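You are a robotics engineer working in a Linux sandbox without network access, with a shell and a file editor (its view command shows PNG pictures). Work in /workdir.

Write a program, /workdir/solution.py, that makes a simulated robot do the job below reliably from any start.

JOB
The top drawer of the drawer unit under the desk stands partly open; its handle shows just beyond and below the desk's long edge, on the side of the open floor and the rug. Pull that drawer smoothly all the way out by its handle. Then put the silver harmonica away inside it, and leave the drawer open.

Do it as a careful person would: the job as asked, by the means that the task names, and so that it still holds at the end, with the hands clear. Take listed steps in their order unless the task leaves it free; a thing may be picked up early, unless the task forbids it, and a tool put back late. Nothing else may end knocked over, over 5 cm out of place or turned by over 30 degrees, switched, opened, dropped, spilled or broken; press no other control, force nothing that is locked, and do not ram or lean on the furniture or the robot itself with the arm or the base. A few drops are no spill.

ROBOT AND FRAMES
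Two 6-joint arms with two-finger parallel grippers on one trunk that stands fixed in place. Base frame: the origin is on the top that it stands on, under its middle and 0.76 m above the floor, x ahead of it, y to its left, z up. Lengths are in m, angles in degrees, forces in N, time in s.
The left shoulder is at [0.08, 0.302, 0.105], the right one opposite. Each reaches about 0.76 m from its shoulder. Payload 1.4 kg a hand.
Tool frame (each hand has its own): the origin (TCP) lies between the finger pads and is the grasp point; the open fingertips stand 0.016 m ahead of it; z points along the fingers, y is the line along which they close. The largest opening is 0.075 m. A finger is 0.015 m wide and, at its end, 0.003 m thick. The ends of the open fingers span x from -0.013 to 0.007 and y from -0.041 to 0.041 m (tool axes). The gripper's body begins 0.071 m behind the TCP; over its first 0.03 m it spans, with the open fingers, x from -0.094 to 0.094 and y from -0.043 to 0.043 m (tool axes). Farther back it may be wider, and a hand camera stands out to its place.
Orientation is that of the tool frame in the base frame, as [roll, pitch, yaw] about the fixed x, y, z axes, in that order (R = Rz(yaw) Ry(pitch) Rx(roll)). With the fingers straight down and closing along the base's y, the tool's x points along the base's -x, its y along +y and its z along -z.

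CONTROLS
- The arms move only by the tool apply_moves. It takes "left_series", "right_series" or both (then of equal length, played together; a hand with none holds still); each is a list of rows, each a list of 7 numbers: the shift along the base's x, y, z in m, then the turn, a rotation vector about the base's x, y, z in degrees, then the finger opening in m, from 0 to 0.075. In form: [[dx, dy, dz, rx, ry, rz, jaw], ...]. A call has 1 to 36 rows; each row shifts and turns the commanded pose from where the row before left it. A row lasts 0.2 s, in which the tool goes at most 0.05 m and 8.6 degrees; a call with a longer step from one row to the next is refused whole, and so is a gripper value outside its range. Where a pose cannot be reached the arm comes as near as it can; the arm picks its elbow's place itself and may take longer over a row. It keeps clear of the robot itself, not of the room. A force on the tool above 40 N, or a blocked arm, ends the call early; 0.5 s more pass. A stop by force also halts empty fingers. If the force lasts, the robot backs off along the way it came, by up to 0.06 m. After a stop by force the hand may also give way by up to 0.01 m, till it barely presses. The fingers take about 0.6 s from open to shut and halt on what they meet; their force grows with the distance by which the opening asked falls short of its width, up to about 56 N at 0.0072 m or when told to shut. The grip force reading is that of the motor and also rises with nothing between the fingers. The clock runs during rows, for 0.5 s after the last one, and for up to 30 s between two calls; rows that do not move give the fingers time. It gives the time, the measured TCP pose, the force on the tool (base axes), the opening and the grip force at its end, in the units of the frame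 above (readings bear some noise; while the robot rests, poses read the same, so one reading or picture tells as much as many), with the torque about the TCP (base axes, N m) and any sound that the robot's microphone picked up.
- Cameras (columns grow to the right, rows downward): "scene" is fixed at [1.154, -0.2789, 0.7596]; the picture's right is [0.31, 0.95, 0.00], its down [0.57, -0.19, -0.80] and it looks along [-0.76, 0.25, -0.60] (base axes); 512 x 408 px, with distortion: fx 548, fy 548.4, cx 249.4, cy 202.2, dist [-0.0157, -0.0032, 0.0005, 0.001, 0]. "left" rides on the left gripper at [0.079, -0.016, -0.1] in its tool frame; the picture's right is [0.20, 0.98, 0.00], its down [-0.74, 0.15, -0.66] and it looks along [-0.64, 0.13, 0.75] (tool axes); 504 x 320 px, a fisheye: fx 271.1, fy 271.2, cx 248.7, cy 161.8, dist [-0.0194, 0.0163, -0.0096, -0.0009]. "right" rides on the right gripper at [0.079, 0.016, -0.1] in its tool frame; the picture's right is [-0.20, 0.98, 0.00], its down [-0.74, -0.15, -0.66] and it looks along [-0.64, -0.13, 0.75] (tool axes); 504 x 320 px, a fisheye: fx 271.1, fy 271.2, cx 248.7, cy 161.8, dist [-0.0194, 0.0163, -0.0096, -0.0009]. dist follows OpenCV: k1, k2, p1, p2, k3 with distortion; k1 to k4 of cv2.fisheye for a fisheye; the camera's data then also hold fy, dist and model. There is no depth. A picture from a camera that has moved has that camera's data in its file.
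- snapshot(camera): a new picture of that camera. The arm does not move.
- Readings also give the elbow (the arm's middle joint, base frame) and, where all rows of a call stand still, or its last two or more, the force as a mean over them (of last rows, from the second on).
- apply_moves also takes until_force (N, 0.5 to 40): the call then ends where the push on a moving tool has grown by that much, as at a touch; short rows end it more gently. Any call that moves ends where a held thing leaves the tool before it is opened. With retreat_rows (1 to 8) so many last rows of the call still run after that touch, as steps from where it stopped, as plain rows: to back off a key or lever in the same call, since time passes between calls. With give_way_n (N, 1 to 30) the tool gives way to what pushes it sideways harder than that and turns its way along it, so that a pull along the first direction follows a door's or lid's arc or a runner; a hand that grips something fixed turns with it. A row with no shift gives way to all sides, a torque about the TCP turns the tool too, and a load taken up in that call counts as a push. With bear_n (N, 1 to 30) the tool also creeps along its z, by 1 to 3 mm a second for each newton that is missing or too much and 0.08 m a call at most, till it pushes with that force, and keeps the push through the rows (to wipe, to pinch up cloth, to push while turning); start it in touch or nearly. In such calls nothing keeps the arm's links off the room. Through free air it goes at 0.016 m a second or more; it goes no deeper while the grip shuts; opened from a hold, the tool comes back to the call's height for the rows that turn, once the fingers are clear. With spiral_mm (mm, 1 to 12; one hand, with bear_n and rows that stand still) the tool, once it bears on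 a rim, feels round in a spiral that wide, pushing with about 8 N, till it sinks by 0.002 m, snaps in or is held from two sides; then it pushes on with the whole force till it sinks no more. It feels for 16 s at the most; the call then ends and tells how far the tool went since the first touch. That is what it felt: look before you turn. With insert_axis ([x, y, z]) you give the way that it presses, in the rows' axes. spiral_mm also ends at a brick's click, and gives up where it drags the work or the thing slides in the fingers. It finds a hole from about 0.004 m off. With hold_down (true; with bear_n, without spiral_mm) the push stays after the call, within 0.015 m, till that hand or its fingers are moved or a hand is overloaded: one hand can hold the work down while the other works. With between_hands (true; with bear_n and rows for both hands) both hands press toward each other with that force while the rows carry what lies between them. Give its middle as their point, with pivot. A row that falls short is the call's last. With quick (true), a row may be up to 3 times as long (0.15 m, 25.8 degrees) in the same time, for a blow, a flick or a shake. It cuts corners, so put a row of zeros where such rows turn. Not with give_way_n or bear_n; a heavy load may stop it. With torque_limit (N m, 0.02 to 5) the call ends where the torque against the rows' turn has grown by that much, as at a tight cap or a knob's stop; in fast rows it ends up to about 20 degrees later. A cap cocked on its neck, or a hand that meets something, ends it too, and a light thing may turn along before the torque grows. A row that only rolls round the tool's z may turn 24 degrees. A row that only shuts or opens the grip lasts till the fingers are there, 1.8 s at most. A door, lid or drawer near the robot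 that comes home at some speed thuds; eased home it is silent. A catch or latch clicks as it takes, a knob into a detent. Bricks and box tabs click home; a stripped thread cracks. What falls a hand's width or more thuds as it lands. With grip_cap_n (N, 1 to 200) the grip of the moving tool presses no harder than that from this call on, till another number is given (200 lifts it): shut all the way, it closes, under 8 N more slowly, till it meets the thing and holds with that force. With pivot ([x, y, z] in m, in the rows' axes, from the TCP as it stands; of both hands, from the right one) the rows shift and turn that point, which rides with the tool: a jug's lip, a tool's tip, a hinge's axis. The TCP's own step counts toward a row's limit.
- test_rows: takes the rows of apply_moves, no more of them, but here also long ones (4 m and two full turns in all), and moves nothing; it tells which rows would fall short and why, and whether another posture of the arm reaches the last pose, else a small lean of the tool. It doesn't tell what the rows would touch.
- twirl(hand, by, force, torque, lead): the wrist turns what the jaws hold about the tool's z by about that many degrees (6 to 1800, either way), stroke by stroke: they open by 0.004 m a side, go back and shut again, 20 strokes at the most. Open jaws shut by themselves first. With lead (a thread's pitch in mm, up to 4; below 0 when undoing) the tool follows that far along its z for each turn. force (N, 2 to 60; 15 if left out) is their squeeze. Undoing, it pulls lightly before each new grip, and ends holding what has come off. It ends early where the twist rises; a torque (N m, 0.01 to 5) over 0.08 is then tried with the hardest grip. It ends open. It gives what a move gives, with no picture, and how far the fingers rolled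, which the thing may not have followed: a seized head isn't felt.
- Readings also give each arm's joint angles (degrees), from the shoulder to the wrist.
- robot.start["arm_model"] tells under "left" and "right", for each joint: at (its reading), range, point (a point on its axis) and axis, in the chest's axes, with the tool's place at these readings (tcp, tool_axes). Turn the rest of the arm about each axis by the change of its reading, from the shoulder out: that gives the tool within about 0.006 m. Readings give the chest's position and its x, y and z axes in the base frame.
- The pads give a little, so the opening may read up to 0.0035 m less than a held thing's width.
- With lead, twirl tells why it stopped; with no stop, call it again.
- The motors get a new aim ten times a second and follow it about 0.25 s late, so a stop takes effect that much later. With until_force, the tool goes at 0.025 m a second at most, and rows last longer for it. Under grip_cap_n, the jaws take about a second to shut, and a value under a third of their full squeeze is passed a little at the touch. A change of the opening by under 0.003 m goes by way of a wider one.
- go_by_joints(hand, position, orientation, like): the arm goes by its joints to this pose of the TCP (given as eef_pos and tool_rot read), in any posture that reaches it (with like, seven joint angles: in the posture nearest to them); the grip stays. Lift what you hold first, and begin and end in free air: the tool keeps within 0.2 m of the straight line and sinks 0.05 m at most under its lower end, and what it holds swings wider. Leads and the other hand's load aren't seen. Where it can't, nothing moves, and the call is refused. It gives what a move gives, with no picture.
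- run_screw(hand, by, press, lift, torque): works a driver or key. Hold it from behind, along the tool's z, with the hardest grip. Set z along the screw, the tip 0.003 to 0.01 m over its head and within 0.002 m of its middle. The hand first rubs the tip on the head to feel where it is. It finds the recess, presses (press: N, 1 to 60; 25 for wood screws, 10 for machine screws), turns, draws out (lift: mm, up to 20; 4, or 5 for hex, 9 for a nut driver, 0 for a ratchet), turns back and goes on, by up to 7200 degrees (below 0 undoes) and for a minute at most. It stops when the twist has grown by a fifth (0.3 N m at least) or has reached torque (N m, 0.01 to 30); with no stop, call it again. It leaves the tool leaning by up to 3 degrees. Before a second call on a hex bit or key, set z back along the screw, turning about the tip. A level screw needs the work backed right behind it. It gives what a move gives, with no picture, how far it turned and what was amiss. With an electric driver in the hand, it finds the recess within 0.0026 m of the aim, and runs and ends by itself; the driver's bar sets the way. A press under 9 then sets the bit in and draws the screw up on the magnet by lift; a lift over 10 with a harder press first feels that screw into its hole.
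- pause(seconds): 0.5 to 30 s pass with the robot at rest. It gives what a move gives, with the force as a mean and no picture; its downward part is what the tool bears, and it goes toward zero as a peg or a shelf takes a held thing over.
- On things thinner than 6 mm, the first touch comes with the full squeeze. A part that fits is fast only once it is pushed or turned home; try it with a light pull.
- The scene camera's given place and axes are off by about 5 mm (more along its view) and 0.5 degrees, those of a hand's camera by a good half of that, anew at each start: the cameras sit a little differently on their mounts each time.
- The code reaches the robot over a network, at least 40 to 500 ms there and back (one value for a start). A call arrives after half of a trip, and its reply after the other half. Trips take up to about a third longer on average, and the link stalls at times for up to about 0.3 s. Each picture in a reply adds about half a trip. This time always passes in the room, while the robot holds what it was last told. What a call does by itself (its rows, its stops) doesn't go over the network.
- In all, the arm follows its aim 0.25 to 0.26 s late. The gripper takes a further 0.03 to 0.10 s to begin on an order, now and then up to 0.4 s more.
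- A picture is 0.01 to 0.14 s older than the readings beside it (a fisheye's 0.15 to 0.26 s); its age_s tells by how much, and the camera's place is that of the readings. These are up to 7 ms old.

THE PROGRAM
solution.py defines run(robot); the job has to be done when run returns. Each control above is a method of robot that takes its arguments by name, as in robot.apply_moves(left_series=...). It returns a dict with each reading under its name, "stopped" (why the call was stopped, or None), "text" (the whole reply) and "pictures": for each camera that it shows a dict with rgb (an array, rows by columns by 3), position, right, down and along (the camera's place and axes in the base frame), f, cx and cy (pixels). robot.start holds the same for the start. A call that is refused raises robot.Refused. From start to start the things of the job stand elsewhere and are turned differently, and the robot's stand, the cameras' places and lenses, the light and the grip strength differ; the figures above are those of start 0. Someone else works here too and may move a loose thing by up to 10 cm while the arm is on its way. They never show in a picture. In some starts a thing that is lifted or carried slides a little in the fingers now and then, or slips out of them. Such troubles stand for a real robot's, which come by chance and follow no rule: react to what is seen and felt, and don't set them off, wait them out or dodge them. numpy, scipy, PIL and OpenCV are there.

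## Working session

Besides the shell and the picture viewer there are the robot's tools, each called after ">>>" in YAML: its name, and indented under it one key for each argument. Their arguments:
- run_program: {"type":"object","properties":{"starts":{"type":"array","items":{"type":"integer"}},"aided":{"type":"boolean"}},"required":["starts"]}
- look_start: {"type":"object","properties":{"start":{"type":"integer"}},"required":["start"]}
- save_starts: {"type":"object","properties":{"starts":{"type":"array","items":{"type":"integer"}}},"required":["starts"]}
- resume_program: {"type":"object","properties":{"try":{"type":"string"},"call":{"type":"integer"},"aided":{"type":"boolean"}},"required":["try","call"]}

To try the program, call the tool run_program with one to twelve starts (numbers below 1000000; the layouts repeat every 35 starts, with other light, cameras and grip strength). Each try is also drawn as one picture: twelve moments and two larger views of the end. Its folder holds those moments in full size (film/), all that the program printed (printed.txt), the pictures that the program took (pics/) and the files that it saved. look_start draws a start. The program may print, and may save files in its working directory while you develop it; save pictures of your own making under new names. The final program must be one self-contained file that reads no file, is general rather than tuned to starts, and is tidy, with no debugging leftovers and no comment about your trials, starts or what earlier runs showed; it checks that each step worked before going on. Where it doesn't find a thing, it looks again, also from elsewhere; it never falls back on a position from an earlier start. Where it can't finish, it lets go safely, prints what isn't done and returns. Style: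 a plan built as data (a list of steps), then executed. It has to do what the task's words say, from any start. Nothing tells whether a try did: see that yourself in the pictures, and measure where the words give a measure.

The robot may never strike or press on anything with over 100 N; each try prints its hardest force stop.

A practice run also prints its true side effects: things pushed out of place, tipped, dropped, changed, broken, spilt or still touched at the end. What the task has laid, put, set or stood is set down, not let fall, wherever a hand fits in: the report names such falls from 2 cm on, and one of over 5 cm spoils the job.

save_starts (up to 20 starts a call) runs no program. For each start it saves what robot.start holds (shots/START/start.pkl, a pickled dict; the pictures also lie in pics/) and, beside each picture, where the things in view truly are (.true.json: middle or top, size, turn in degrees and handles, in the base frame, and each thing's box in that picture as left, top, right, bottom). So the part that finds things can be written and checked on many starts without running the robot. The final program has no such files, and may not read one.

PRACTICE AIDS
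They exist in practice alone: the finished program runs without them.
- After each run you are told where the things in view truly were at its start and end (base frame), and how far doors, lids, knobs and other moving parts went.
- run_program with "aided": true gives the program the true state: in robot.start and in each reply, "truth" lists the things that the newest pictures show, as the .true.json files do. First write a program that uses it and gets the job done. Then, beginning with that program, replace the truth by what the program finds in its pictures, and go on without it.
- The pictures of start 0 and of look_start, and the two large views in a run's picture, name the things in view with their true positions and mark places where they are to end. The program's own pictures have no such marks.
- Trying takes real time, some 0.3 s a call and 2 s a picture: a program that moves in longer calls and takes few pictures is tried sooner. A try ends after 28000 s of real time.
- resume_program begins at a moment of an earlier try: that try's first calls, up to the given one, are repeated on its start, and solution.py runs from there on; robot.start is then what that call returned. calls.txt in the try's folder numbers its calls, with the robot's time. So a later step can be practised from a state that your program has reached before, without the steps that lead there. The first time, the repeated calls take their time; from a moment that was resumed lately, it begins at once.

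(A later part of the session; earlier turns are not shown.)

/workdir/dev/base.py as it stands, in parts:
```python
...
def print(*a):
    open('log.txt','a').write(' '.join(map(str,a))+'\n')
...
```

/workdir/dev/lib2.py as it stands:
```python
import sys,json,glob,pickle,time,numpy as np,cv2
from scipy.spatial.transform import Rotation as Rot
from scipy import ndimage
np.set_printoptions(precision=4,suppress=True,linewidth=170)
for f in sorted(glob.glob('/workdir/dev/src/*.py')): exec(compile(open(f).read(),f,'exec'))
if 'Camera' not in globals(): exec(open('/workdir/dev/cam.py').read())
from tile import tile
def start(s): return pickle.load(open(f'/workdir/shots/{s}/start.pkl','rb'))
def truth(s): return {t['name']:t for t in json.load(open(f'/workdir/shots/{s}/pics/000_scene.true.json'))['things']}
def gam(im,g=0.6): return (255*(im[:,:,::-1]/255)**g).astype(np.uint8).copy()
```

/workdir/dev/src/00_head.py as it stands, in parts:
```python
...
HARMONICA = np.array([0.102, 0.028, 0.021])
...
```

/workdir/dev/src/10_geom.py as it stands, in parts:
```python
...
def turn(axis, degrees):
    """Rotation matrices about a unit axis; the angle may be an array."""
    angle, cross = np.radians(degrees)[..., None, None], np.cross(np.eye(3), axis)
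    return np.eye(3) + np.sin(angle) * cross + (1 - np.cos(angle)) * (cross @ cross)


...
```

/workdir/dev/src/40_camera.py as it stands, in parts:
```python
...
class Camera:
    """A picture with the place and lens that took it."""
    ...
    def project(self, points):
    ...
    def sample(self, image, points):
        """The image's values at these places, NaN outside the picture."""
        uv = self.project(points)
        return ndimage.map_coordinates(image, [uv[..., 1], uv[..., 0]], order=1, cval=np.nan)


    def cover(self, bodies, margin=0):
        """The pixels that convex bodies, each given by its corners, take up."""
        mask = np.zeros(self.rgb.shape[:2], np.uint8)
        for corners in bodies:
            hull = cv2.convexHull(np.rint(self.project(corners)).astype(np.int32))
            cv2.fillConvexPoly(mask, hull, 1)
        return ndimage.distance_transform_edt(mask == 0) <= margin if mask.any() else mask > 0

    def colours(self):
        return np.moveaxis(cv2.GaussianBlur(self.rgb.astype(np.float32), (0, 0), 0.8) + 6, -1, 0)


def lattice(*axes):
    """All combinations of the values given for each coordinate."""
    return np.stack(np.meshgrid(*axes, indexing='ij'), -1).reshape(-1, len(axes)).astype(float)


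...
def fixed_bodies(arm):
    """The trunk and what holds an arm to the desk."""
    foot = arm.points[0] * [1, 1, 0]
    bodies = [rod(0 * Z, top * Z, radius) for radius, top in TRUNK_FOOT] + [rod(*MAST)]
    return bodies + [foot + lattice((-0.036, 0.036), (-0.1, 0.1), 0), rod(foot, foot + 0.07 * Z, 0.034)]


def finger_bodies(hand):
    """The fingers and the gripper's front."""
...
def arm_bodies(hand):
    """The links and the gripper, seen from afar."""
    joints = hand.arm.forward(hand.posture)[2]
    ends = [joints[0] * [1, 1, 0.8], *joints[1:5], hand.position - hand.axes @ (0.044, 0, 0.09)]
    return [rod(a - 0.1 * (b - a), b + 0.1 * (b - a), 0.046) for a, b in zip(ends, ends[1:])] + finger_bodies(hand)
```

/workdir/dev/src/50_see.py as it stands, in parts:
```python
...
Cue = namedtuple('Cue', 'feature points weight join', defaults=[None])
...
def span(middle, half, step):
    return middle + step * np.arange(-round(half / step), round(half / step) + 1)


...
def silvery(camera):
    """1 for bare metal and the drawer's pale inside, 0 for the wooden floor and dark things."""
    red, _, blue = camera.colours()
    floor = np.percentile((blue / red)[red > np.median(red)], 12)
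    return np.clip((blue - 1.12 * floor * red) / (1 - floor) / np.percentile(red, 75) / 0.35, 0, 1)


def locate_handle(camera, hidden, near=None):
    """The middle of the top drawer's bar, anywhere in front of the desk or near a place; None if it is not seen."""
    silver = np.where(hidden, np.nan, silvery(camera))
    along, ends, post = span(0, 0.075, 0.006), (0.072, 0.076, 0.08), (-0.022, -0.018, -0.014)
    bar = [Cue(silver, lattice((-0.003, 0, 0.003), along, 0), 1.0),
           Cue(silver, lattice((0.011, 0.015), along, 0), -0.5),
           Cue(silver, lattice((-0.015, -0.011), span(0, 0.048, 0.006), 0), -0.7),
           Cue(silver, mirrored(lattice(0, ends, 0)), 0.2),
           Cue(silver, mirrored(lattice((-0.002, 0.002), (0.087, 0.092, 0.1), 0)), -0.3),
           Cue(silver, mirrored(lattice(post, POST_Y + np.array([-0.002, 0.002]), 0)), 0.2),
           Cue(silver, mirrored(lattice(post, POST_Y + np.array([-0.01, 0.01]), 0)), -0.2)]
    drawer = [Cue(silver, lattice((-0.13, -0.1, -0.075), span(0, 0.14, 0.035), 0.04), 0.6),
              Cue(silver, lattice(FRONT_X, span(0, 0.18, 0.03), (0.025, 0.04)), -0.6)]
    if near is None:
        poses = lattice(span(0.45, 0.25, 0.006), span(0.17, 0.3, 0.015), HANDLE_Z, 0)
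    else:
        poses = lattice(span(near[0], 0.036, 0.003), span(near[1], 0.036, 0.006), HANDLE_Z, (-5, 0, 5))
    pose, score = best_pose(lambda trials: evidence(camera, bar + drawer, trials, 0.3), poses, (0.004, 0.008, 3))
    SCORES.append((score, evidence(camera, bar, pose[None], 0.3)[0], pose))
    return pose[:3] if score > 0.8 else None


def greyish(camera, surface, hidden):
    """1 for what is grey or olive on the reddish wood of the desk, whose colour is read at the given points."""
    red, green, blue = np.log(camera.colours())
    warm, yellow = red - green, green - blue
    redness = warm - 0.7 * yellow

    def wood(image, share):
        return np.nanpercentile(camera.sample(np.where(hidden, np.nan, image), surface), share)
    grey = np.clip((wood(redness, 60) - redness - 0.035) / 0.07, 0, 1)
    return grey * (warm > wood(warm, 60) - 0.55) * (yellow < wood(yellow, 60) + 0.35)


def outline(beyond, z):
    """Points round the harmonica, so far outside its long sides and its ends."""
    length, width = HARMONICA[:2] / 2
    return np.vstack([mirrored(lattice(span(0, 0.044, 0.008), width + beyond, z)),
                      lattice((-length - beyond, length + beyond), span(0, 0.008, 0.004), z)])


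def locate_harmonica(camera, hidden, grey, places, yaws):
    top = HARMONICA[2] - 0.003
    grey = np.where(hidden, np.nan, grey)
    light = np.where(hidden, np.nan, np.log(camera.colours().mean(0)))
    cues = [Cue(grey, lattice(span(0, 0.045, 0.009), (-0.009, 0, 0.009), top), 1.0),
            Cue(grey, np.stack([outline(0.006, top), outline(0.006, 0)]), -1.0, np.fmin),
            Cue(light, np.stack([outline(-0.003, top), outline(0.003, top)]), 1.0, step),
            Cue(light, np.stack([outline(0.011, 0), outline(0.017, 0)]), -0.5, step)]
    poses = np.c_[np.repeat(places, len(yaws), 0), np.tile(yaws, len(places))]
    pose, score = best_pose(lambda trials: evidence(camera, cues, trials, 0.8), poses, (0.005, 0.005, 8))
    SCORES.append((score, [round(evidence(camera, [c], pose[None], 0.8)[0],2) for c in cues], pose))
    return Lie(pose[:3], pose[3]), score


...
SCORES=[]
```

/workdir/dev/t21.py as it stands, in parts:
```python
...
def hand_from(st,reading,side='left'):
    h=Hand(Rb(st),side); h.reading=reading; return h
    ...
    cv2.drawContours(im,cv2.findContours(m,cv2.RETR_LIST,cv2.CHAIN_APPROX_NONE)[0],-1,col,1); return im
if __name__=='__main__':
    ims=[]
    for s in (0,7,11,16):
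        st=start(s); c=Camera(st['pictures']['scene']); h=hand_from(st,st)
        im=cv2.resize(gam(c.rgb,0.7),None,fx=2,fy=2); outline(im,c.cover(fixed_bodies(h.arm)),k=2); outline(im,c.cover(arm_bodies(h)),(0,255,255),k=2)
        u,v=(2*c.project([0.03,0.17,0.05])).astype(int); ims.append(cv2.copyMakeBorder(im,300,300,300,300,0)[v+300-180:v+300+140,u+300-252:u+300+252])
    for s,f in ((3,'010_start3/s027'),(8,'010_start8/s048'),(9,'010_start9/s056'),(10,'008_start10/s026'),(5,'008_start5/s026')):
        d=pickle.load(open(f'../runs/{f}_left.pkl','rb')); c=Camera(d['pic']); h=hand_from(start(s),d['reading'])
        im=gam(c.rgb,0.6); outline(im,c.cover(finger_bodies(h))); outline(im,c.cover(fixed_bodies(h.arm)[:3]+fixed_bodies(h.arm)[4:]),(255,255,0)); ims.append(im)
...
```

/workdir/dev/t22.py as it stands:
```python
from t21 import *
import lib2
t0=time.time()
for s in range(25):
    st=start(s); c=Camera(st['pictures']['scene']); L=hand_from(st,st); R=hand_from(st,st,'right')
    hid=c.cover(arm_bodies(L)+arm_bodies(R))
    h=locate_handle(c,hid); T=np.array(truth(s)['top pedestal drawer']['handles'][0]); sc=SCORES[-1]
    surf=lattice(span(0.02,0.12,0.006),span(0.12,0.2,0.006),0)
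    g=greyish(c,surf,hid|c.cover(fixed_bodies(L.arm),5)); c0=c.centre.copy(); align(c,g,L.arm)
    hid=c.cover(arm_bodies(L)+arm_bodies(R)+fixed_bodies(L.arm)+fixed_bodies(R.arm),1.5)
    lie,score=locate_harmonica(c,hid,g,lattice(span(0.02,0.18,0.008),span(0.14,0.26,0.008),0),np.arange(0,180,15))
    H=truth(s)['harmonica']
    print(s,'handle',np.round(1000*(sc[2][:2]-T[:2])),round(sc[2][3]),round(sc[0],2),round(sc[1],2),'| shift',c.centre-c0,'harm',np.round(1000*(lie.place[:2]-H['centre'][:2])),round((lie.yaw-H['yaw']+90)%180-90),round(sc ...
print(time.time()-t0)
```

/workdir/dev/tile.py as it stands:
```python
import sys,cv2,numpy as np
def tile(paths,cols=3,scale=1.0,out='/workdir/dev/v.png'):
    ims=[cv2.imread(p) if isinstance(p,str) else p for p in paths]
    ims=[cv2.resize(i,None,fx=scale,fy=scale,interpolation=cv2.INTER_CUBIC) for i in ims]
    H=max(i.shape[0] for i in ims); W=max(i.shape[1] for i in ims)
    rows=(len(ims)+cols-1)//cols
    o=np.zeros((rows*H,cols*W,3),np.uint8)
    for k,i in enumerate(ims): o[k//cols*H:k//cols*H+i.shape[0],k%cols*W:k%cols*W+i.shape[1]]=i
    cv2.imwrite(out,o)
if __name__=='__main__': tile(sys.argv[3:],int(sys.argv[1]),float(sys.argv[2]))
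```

```bash
cd /workdir/dev; python3 - <<'E'
p='src/50_see.py'; s=open(p).read()
s=s.replace("/ np.percentile(red, 75) / 0.35, 0, 1)","/ np.percentile(red, 75) / 0.6, 0, 1)")
s=s.replace("lattice((0.011, 0.015), along, 0)","lattice((0.012, 0.018), along, 0)").replace("lattice((-0.015, -0.011), span","lattice((-0.019, -0.013), span")
s=s.replace("""    return grey * (warm > wood(warm, 60) - 0.55) * (yellow < wood(yellow, 60) + 0.35)""","""    coloured = (warm < wood(warm, 60) - 0.5) | (yellow > wood(yellow, 60) + 0.4)
    return grey * ~ndimage.binary_dilation(ndimage.binary_opening(coloured), iterations=3)""")
s=s.replace("""            Cue(grey, np.stack([outline(0.006, top), outline(0.006, 0)]), -1.0, np.fmin),
""","""            Cue(grey, lattice(span(0, 0.045, 0.015), (-0.009, 0.009), 0.003), 0.3),
            Cue(grey, np.stack([outline(0.006, top), outline(0.006, 0)]), -0.8, np.fmin),
            Cue(grey, np.stack([outline(0.015, top), outline(0.015, 0)]), -0.5, np.fmin),
""")
open(p,'w').write(s)
p='t22.py'; s=open(p).read()
s=s.replace("    surf=","    h2=locate_handle(c,hid|c.cover([T+lattice((-0.006,0.006),(-0.09,0.09),(-0.006,0.006))],2)); f1=SCORES[-1]\n    surf=")
s=s.replace("    print(s,","    sv=SCORES[-1]; l2,f2=locate_harmonica(c,hid|c.cover([lie.place+lattice((-0.055,0.055),(-0.017,0.017),(0,0.022))@turn(Z,lie.yaw).T],3),g,lattice(span(0.02,0.18,0.008),span(0.14,0.26,0.008),0),np.arange(0,180,15))\n    print(s,").replace("round(sc[1],2),","round(sc[1],2),'F',round(f1[0],2),round(f1[1],2),").replace("np.array(SCORES[-1][1]))","np.array(sv[1]),'F',round(f2,2),l2.place[:2].round(2))").replace("'| shift',c.centre-c0,","'|',")
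open(p,'w').write(s)
E
python3 t22.py
```

```text
0 handle [-12.  15.] 0 1.27 0.92 F 0.97 0.7 | harm [ 5. -1.] 1 1.51 [ 0.98  0.25 -0.06 -0.    0.4  -0.06] F 1.09 [ 0.17 -0.13]
1 handle [-4.  6.] 0 1.43 1.04 F 0.73 0.44 | harm [ 4. -3.] 0 1.53 [ 0.99  0.26 -0.08 -0.01  0.43 -0.05] F 1.2 [-0.1   0.07]
2 handle [10. -5.] 1 1.31 0.98 F 0.65 0.59 | harm [ 6. -6.] 1 1.53 [ 0.98  0.28 -0.06 -0.    0.42 -0.09] F 0.8 [-0.1  -0.12]
3 handle [0. 2.] 0 1.26 0.98 F 0.56 0.54 | harm [-119.  -49.] -35 1.48 [ 0.99  0.15 -0.01 -0.    0.38 -0.04] F 1.34 [-0.01  0.11]
4 handle [-9.  6.] 0 1.25 0.88 F 1.15 0.9 | harm [2. 3.] -1 1.48 [ 1.    0.25 -0.1  -0.04  0.42 -0.05] F 1.32 [-0.14  0.07]
5 handle [-15.   1.] 0 1.36 1.02 F 1.01 0.64 | harm [ 9. -3.] 0 1.41 [ 0.98  0.19 -0.1  -0.02  0.41 -0.06] F 1.15 [ 0.18 -0.13]
6 handle [-17.   6.] 0 1.42 1.05 F 1.49 1.12 | harm [ 8. -1.] -1 1.48 [ 0.94  0.2  -0.03 -0.01  0.47 -0.09] F 1.26 [-0.14  0.07]
7 handle [-14.   5.] -1 1.23 0.87 F 0.96 0.59 | harm [ 8. -3.] 5 1.27 [ 1.    0.25 -0.22 -0.05  0.32 -0.04] F 0.97 [-0.08  0.09]
8 handle [1. 7.] 0 1.36 1.03 F 0.89 0.63 | harm [ 1. -7.] 2 1.33 [ 0.8   0.13 -0.    0.    0.45 -0.05] F 1.08 [0.17 0.01]
9 handle [-1. -5.] 0 1.39 1.03 F 0.68 0.63 | harm [-3. -3.] 2 1.5 [ 0.97  0.25 -0.08 -0.01  0.51 -0.14] F 0.75 [-0.08  0.38]
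10 handle [-20.  -4.] 1 1.3 0.99 F 1.42 1.11 | harm [ 7. -1.] 3 1.36 [ 0.91  0.16 -0.06 -0.    0.38 -0.03] F 0.64 [0.14 0.4 ]
11 handle [-9.  8.] -1 1.49 1.11 F 0.75 0.48 | harm [-1. -0.] 0 1.61 [ 0.99  0.28 -0.07 -0.04  0.52 -0.07] F 0.99 [-0.16  0.07]
12 handle [ 0. -2.] -1 1.46 1.11 F 0.73 0.69 | harm [5. 7.] 1 1.54 [ 0.98  0.18 -0.    0.    0.45 -0.07] F 0.84 [-0.16  0.17]
13 handle [-2. -6.] 1 1.29 0.95 F 1.16 0.89 | harm [-2. -3.] -1 1.41 [ 0.99  0.24 -0.09 -0.03  0.36 -0.05] F 0.8 [-0.14 -0.12]
14 handle [-6. 11.] 0 1.19 0.81 F 0.71 0.64 | harm [7. 3.] 0 1.33 [ 0.93  0.17 -0.06 -0.    0.39 -0.09] F 1.28 [-0.13  0.07]
15 handle [2. 3.] -1 1.25 0.9 F 0.78 0.51 | harm [ 6. -4.] -1 1.42 [ 0.96  0.17 -0.1  -0.04  0.5  -0.08] F 1.0 [ 0.17 -0.12]
16 handle [-9. -2.] 0 1.66 1.25 F 0.83 0.49 | harm [ 2. -2.] 0 1.52 [ 1.    0.28 -0.08 -0.01  0.4  -0.06] F 1.08 [-0.15 -0.05]
17 handle [ 9. -6.] -2 1.54 1.11 F 0.86 0.41 | harm [ 3. -5.] 0 1.49 [ 0.91  0.19 -0.    0.    0.45 -0.07] F 0.8 [-0.09  0.07]
18 handle [ 4. 15.] 1 1.38 0.9 F 0.71 0.22 | harm [-2. -5.] 0 1.33 [ 0.86  0.2  -0.05 -0.02  0.4  -0.07] F 0.74 [-0.16 -0.05]
19 handle [ 2. -2.] 1 1.18 0.89 F 0.65 0.57 | harm [ 3. -3.] -2 1.45 [ 0.93  0.14 -0.    0.    0.44 -0.06] F 0.91 [-0.16  0.09]
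20 handle [-0. -4.] 1 1.38 0.96 F 1.26 0.91 | harm [ 4. -2.] -1 1.53 [ 0.95  0.26 -0.09 -0.02  0.5  -0.08] F 1.08 [ 0.17 -0.13]
21 handle [ -1. -11.] 0 1.24 0.84 F 1.26 0.92 | harm [2. 1.] 1 1.5 [ 0.98  0.2  -0.01  0.    0.41 -0.09] F 1.05 [-0.16  0.04]
22 handle [-16.   1.] 1 1.28 0.94 F 1.38 1.04 | harm [ 1. -1.] 2 1.38 [ 0.98  0.21 -0.18 -0.06  0.47 -0.05] F 0.98 [-0.14  0.29]
23 handle [ 3. -9.] 0 1.59 1.15 F 0.55 0.11 | harm [-1.  1.] -1 1.78 [ 1.    0.29 -0.01 -0.    0.61 -0.1 ] F 0.87 [-0.13  0.03]
24 handle [-10.   5.] 0 1.43 1.04 F 0.75 0.61 | harm [-8. -2.] -2 1.46 [ 0.94  0.24 -0.09 -0.02  0.47 -0.08] F 0.78 [0.2 0.4]
73.34558367729187
```

```bash
cd /workdir/dev; cat > t23.py <<'E'
from t21 import *
def show(f,lo,hi): return cv2.cvtColor((np.clip((f-lo)/(hi-lo),0,1)*255).astype(np.uint8),cv2.COLOR_GRAY2BGR)
ims=[]
for s in (3,4,6,14,1):
    st=start(s); c=Camera(st['pictures']['scene']); L=hand_from(st,st)
    surf=lattice(span(0.02,0.12,0.006),span(0.12,0.2,0.006),0); g=greyish(c,surf,c.cover(arm_bodies(L)+fixed_bodies(L.arm),5))
    r,gr,b=np.log(c.colours()); u,v=c.project([-0.06,0.1,0]).astype(int)
    for im in (gam(c.rgb,0.8),show(g,0,1),show(r-gr,-0.3,0.5),show(gr-b,-0.2,0.6)): ims.append(cv2.resize(cv2.copyMakeBorder(im,90,90,90,90,0)[v+90-30:v+90+30,u+90-46:u+90+46],None,fx=4,fy=4,interpolation=cv2.INTER_NEAREST))
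    p=lattice(span(0,0.04,0.004),(-0.005,0.005),0.018)@turn(Z,truth(s)['harmonica']['yaw']).T+truth(s)['harmonica']['centre']-[0,0,0.011]*np.ones(3)
    gg=(gr-r)[v-30:v+30,u-46:u+46]; print(s,'wood',np.nanpercentile(c.sample(r-gr,surf),60),'most green',-np.sort(gg.ravel())[-40],-gg.max())
tile(ims,4,1.0)
E
python3 t23.py
```

```text
3 wood 0.28720182 most green -0.17533636 -0.23843718
4 wood 0.22680959 most green -0.13891077 -0.39883232
6 wood 0.32127368 most green -0.06491184 -0.3402648
14 wood 0.2671726 most green -0.12437391 -0.32178974
1 wood 0.35878956 most green -0.016422749 -0.19656563
```

View /workdir/dev/v.png

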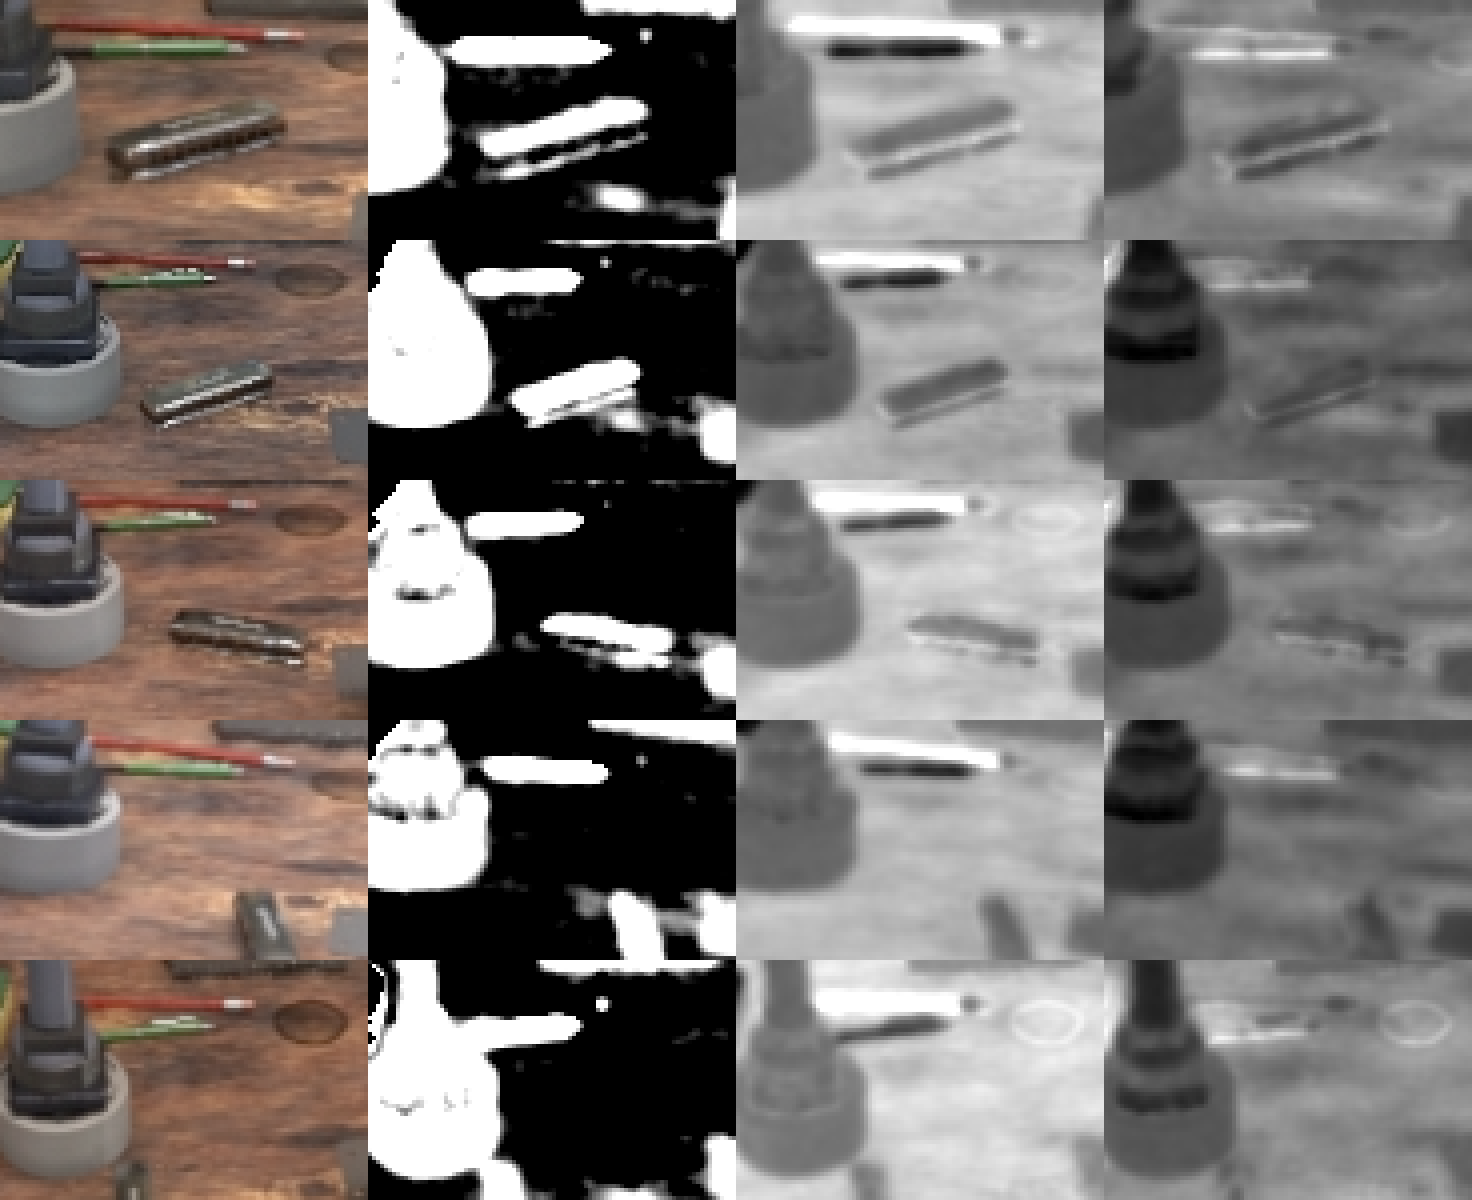

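```bash
cd /workdir/dev; python3 - <<'E'
p='src/50_see.py'; s=open(p).read()
i=s.index("    redness = warm - 0.7"); j=s.index("def outline")
s=s[:i]+"""    warm -= np.nanmedian(camera.sample(np.where(hidden, np.nan, warm), surface))
    yellow -= np.nanmedian(camera.sample(np.where(hidden, np.nan, yellow), surface))
    grey = np.clip((0.7 * np.minimum(yellow, 0.02) - warm - 0.03) / 0.07, 0, 1)
    return grey * ~ndimage.binary_dilation(0.7 * yellow - warm > 0.42, iterations=3)


"""+s[j:]
open(p,'w').write(s)
E
cat > t24.py <<'E'
from t21 import *
def show(f,lo=0,hi=1): return cv2.cvtColor((np.clip((np.nan_to_num(f,nan=0.3)-lo)/(hi-lo),0,1)*255).astype(np.uint8),cv2.COLOR_GRAY2BGR)
def draw(im,c,lie,col=(0,255,0)):
    P=np.array([[-1,-1],[-1,1],[0,1],[1,1],[1,-1],[0,-1]])*HARMONICA[:2]/2; P=np.c_[P,np.full(6,0.018)]@turn(Z,lie.yaw).T+lie.place
    cv2.polylines(im,[np.rint(c.project(P)*8).astype(np.int32)],True,col,1,cv2.LINE_AA,3)
if __name__=='__main__':
  ims=[]
  for s,f in ((3,'010_start3/s046'),(8,'010_start8/s048'),(8,'010_start8/s050'),(8,'010_start8/s071'),(9,'010_start9/s043'),(9,'010_start9/s045'),(9,'010_start9/s056'),(10,'008_start10/s024'),(10,'008_start10/s026'),(5,'008_start5/s026')):
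    d=pickle.load(open(f'../runs/{f}_left.pkl','rb')); c=Camera(d['pic']); h=hand_from(start(s),d['reading']); H=d['truth']['harmonica']
    hid=c.cover(finger_bodies(h),3); near=np.array(H['centre'])*[1,1,0]
    g=greyish(c,lattice(span(0.02,0.12,0.006),span(0.12,0.2,0.006),0),hid|c.cover(fixed_bodies(h.arm)[:3]+fixed_bodies(h.arm)[4:]))
    lie,sc=locate_harmonica(c,hid,g,lattice(span(near[0],0.11,0.007),span(near[1],0.11,0.007),0),np.arange(0,180,12))
    print(f,np.round(1000*(lie.place-near))[:2],round((lie.yaw-H['yaw']+90)%180-90),round(sc,2),np.array(SCORES[-1][1]))
    im=gam(c.rgb,0.7); draw(im,c,lie); ims+=[im[:230,65:440],show(np.where(hid,np.nan,g))[:230,65:440]]
  tile(ims,4,1.0)
E
python3 t24.py; python3 t22.py | cut -d'|' -f2 | awk '{print NR-1,$0}' | cut -c1-30,62-
```

```text
010_start3/s046 [12. 21.] 4 1.82 [ 1.    0.3  -0.06 -0.02  0.74 -0.13]
010_start8/s048 [-19.  -4.] 4 1.42 [ 1.    0.3  -0.36 -0.15  0.72 -0.08]
010_start8/s050 [-19.  -4.] 5 1.43 [ 1.    0.28 -0.38 -0.15  0.73 -0.05]
010_start8/s071 [-24. -24.] 1 1.95 [ 0.97  0.28 -0.   -0.01  0.86 -0.14]
010_start9/s043 [ -9. -17.] 0 1.86 [ 1.    0.3  -0.1  -0.06  0.8  -0.07]
010_start9/s045 [-99. -90.] -42 1.28 [ 0.99  0.3  -0.3  -0.1   0.46 -0.06]
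010_start9/s056 [-11. -16.] -2 1.8 [ 0.96  0.29 -0.03 -0.01  0.69 -0.09]
008_start10/s024 [ 2. 10.] -1 1.35 [ 1.    0.3  -0.32 -0.19  0.62 -0.06]
008_start10/s026 [3. 9.] 0 1.34 [ 1.    0.29 -0.29 -0.16  0.63 -0.13]
008_start5/s026 [-16.  -6.] 0 1.85 [ 1.    0.3  -0.07 -0.04  0.79 -0.13]
0  harm [ 4. -1.] 1 1.54 [ 0.9] F 0.76 [ 0.17 -0.12]
1  harm [ 3. -2.] 1 1.53 [ 0.9] F 1.01 [ 0.21 -0.13]
2  harm [ 5. -3.] 2 1.53 [ 0.9] F 0.77 [0.2  0.15]
3  harm [4. 0.] 3 1.39 [ 0.99 F 0.79 [-0.06 -0.1 ]
4  harm [2. 0.] -1 1.57 [ 1.   F 0.81 [0.21 0.31]
5  harm [ 2. -3.] 0 1.43 [ 0.9] F 0.99 [ 0.18 -0.13]
6  harm [ 8. -4.] -2 1.49 [ 0.8] F 1.04 [ 0.17 -0.13]
7  harm [ 8. -3.] 5 1.35 [ 1. ] F 0.93 [-0.15  0.13]
8  harm [ 1. -7.] 2 1.33 [ 0.8] F 1.18 [0.17 0.01]
9  harm [-3. -3.] 2 1.53 [ 0.9] F 0.77 [-0.17  0.05]
10  harm [ 7. -4.] 3 1.36 [ 0.3] F 0.51 [-0.16  0.23]
11  harm [-1.  0.] 0 1.69 [ 1.8] F 0.91 [0.2  0.39]
12  harm [7. 6.] 1 1.52 [ 0.91 F 0.84 [-0.16  0.15]
13  harm [-0.  1.] -1 1.48 [ 006] F 0.74 [0.19 0.13]
14  harm [7. 3.] 0 1.33 [ 0.93 F 0.71 [ 0.18 -0.13]
15  harm [ 6. -4.] -1 1.42 [ 008] F 0.79 [ 0.17 -0.12]
16  harm [ 3. -2.] 0 1.6 [ 1. ] F 0.85 [0.21 0.27]
17  harm [ 3. -3.] 0 1.49 [ 0.7] F 0.84 [-0.09  0.07]
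18  harm [-2. -5.] 0 1.39 [ 0.7] F 0.75 [0.21 0.34]
19  harm [ 4. -3.] -2 1.44 [ 006] F 0.91 [-0.16  0.09]
20  harm [ 4. -2.] -1 1.56 [ 008] F 0.72 [0.21 0.32]
21  harm [2. 1.] 1 1.5 [ 0.98 F 1.06 [-0.16  0.04]
22  harm [1. 2.] -1 1.4 [ 0.99 F 0.71 [-0.16  0.12]
23  harm [-1.  1.] -1 1.78 [ 01 ] F 0.71 [0.2  0.11]
24  harm [-3.  1.] 0 1.5 [ 0.8] F 0.68 [0.21 0.37]
25 84.85928750038147
```

View /workdir/dev/v.png

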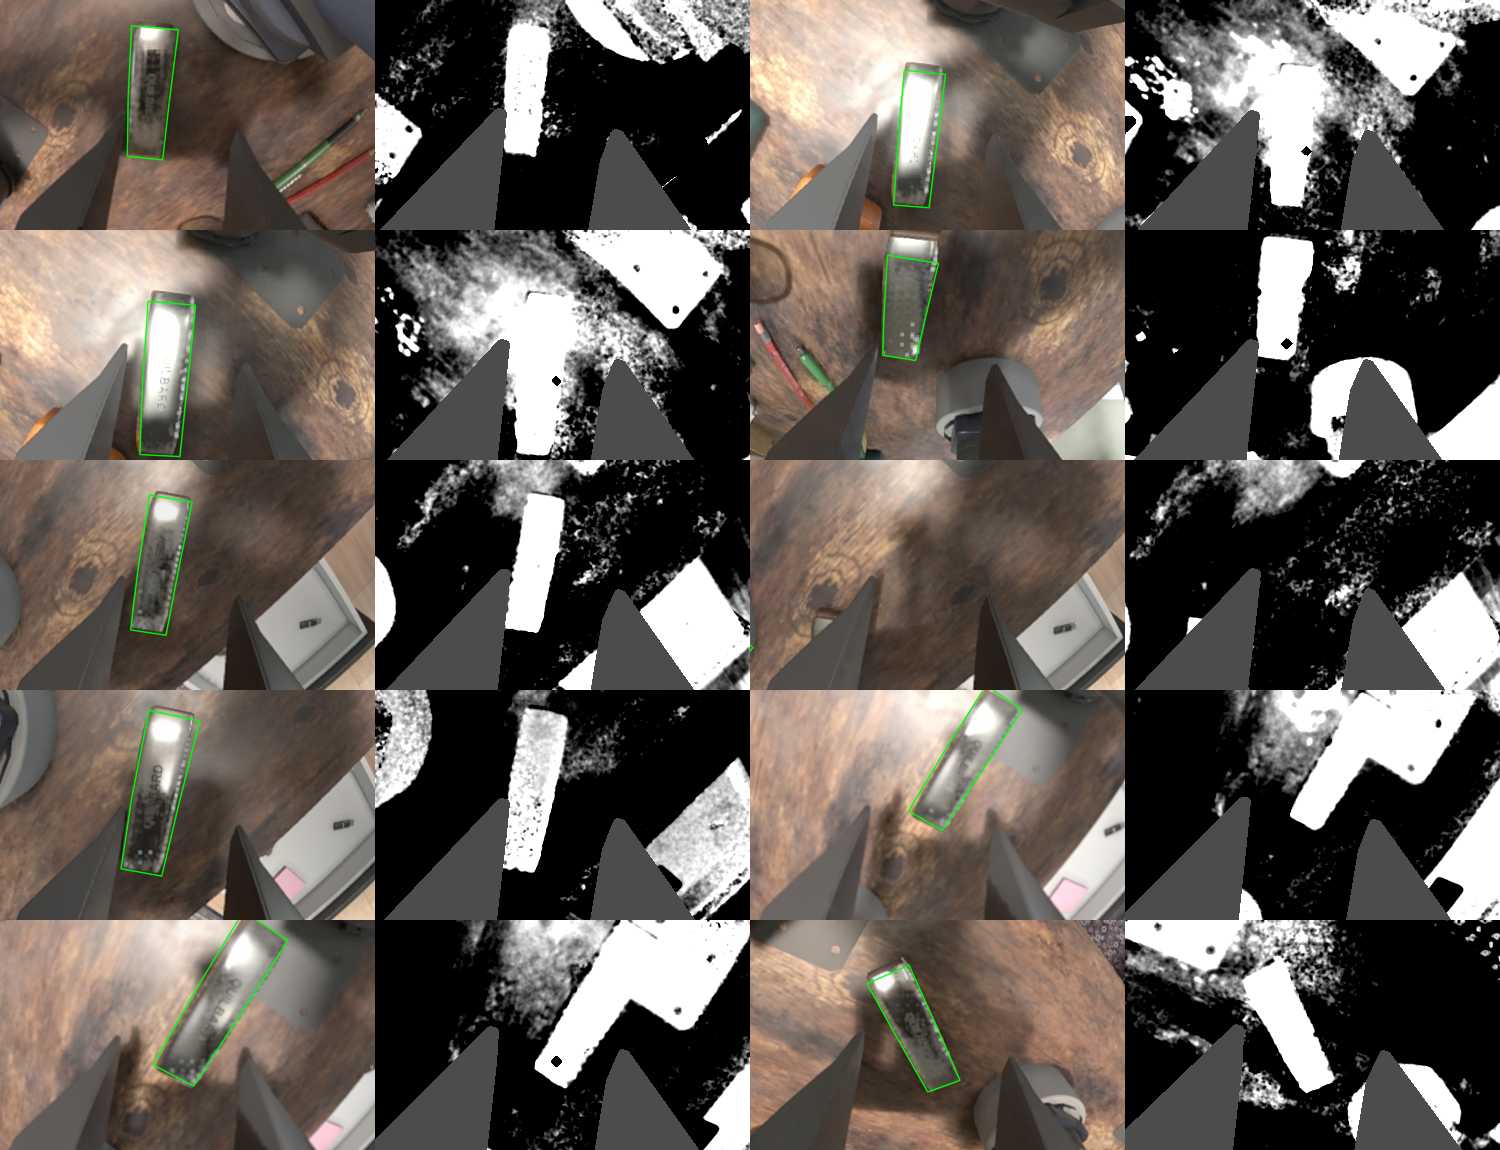

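```bash
cd /workdir/dev
python3 - <<'E'
from lib2 import *
d=pickle.load(open('../runs/010_start8/s071_left.pkl','rb')); print(d['seen']); 
for n in d['seen'][:3]: print(d['truth'][n])
print({k:v for k,v in d['pic'].items() if k!='rgb'})
E
```

```text
['top pedestal drawer', 'harmonica', 'top pedestal drawer inside', 'drive pedal footswitch', 'pen', 'pencil', 'drive pedal', 'drive gain knob', 'drive tone knob', 'notebook', 'sponge', 'crumpled paper ball', 'patch lead', 'plug charger', 'guitar capo', 'block battery']
{'name': 'top pedestal drawer', 'centre': [0.332, 0.17, -0.257], 'handles': [[0.573, 0.17, -0.244]], 'moves': 'slides', 'axis': [1.0, 0.0, 0.0], 'now': 0.455, 'shut_open': [0.0, 0.455]}
{'name': 'harmonica', 'centre': [-0.067, 0.121, 0.011], 'size': [0.102, 0.028, 0.021], 'yaw': -99.0, 'tilt': 180, 'foot_top_z': [0.0, 0.021]}
{'name': 'top pedestal drawer inside', 'top': [0.272, 0.17, -0.27], 'size': [0.331, 0.466], 'yaw': 90.0}
{'position': array([-0.0644,  0.2356,  0.1394]), 'right': array([ 0.9959,  0.0301, -0.0849]), 'down': array([ 0.0894, -0.4383,  0.8943]), 'along': array([-0.0103, -0.8983, -0.4393]), 'f': 271.1, 'cx': 248.7, 'cy': 161.8, 'fy': 271.2, 'dist': array([-0.0194,  0.0163, -0.0096, -0.0009]), 'model': 'fisheye', 'age_s': 0.224}
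```

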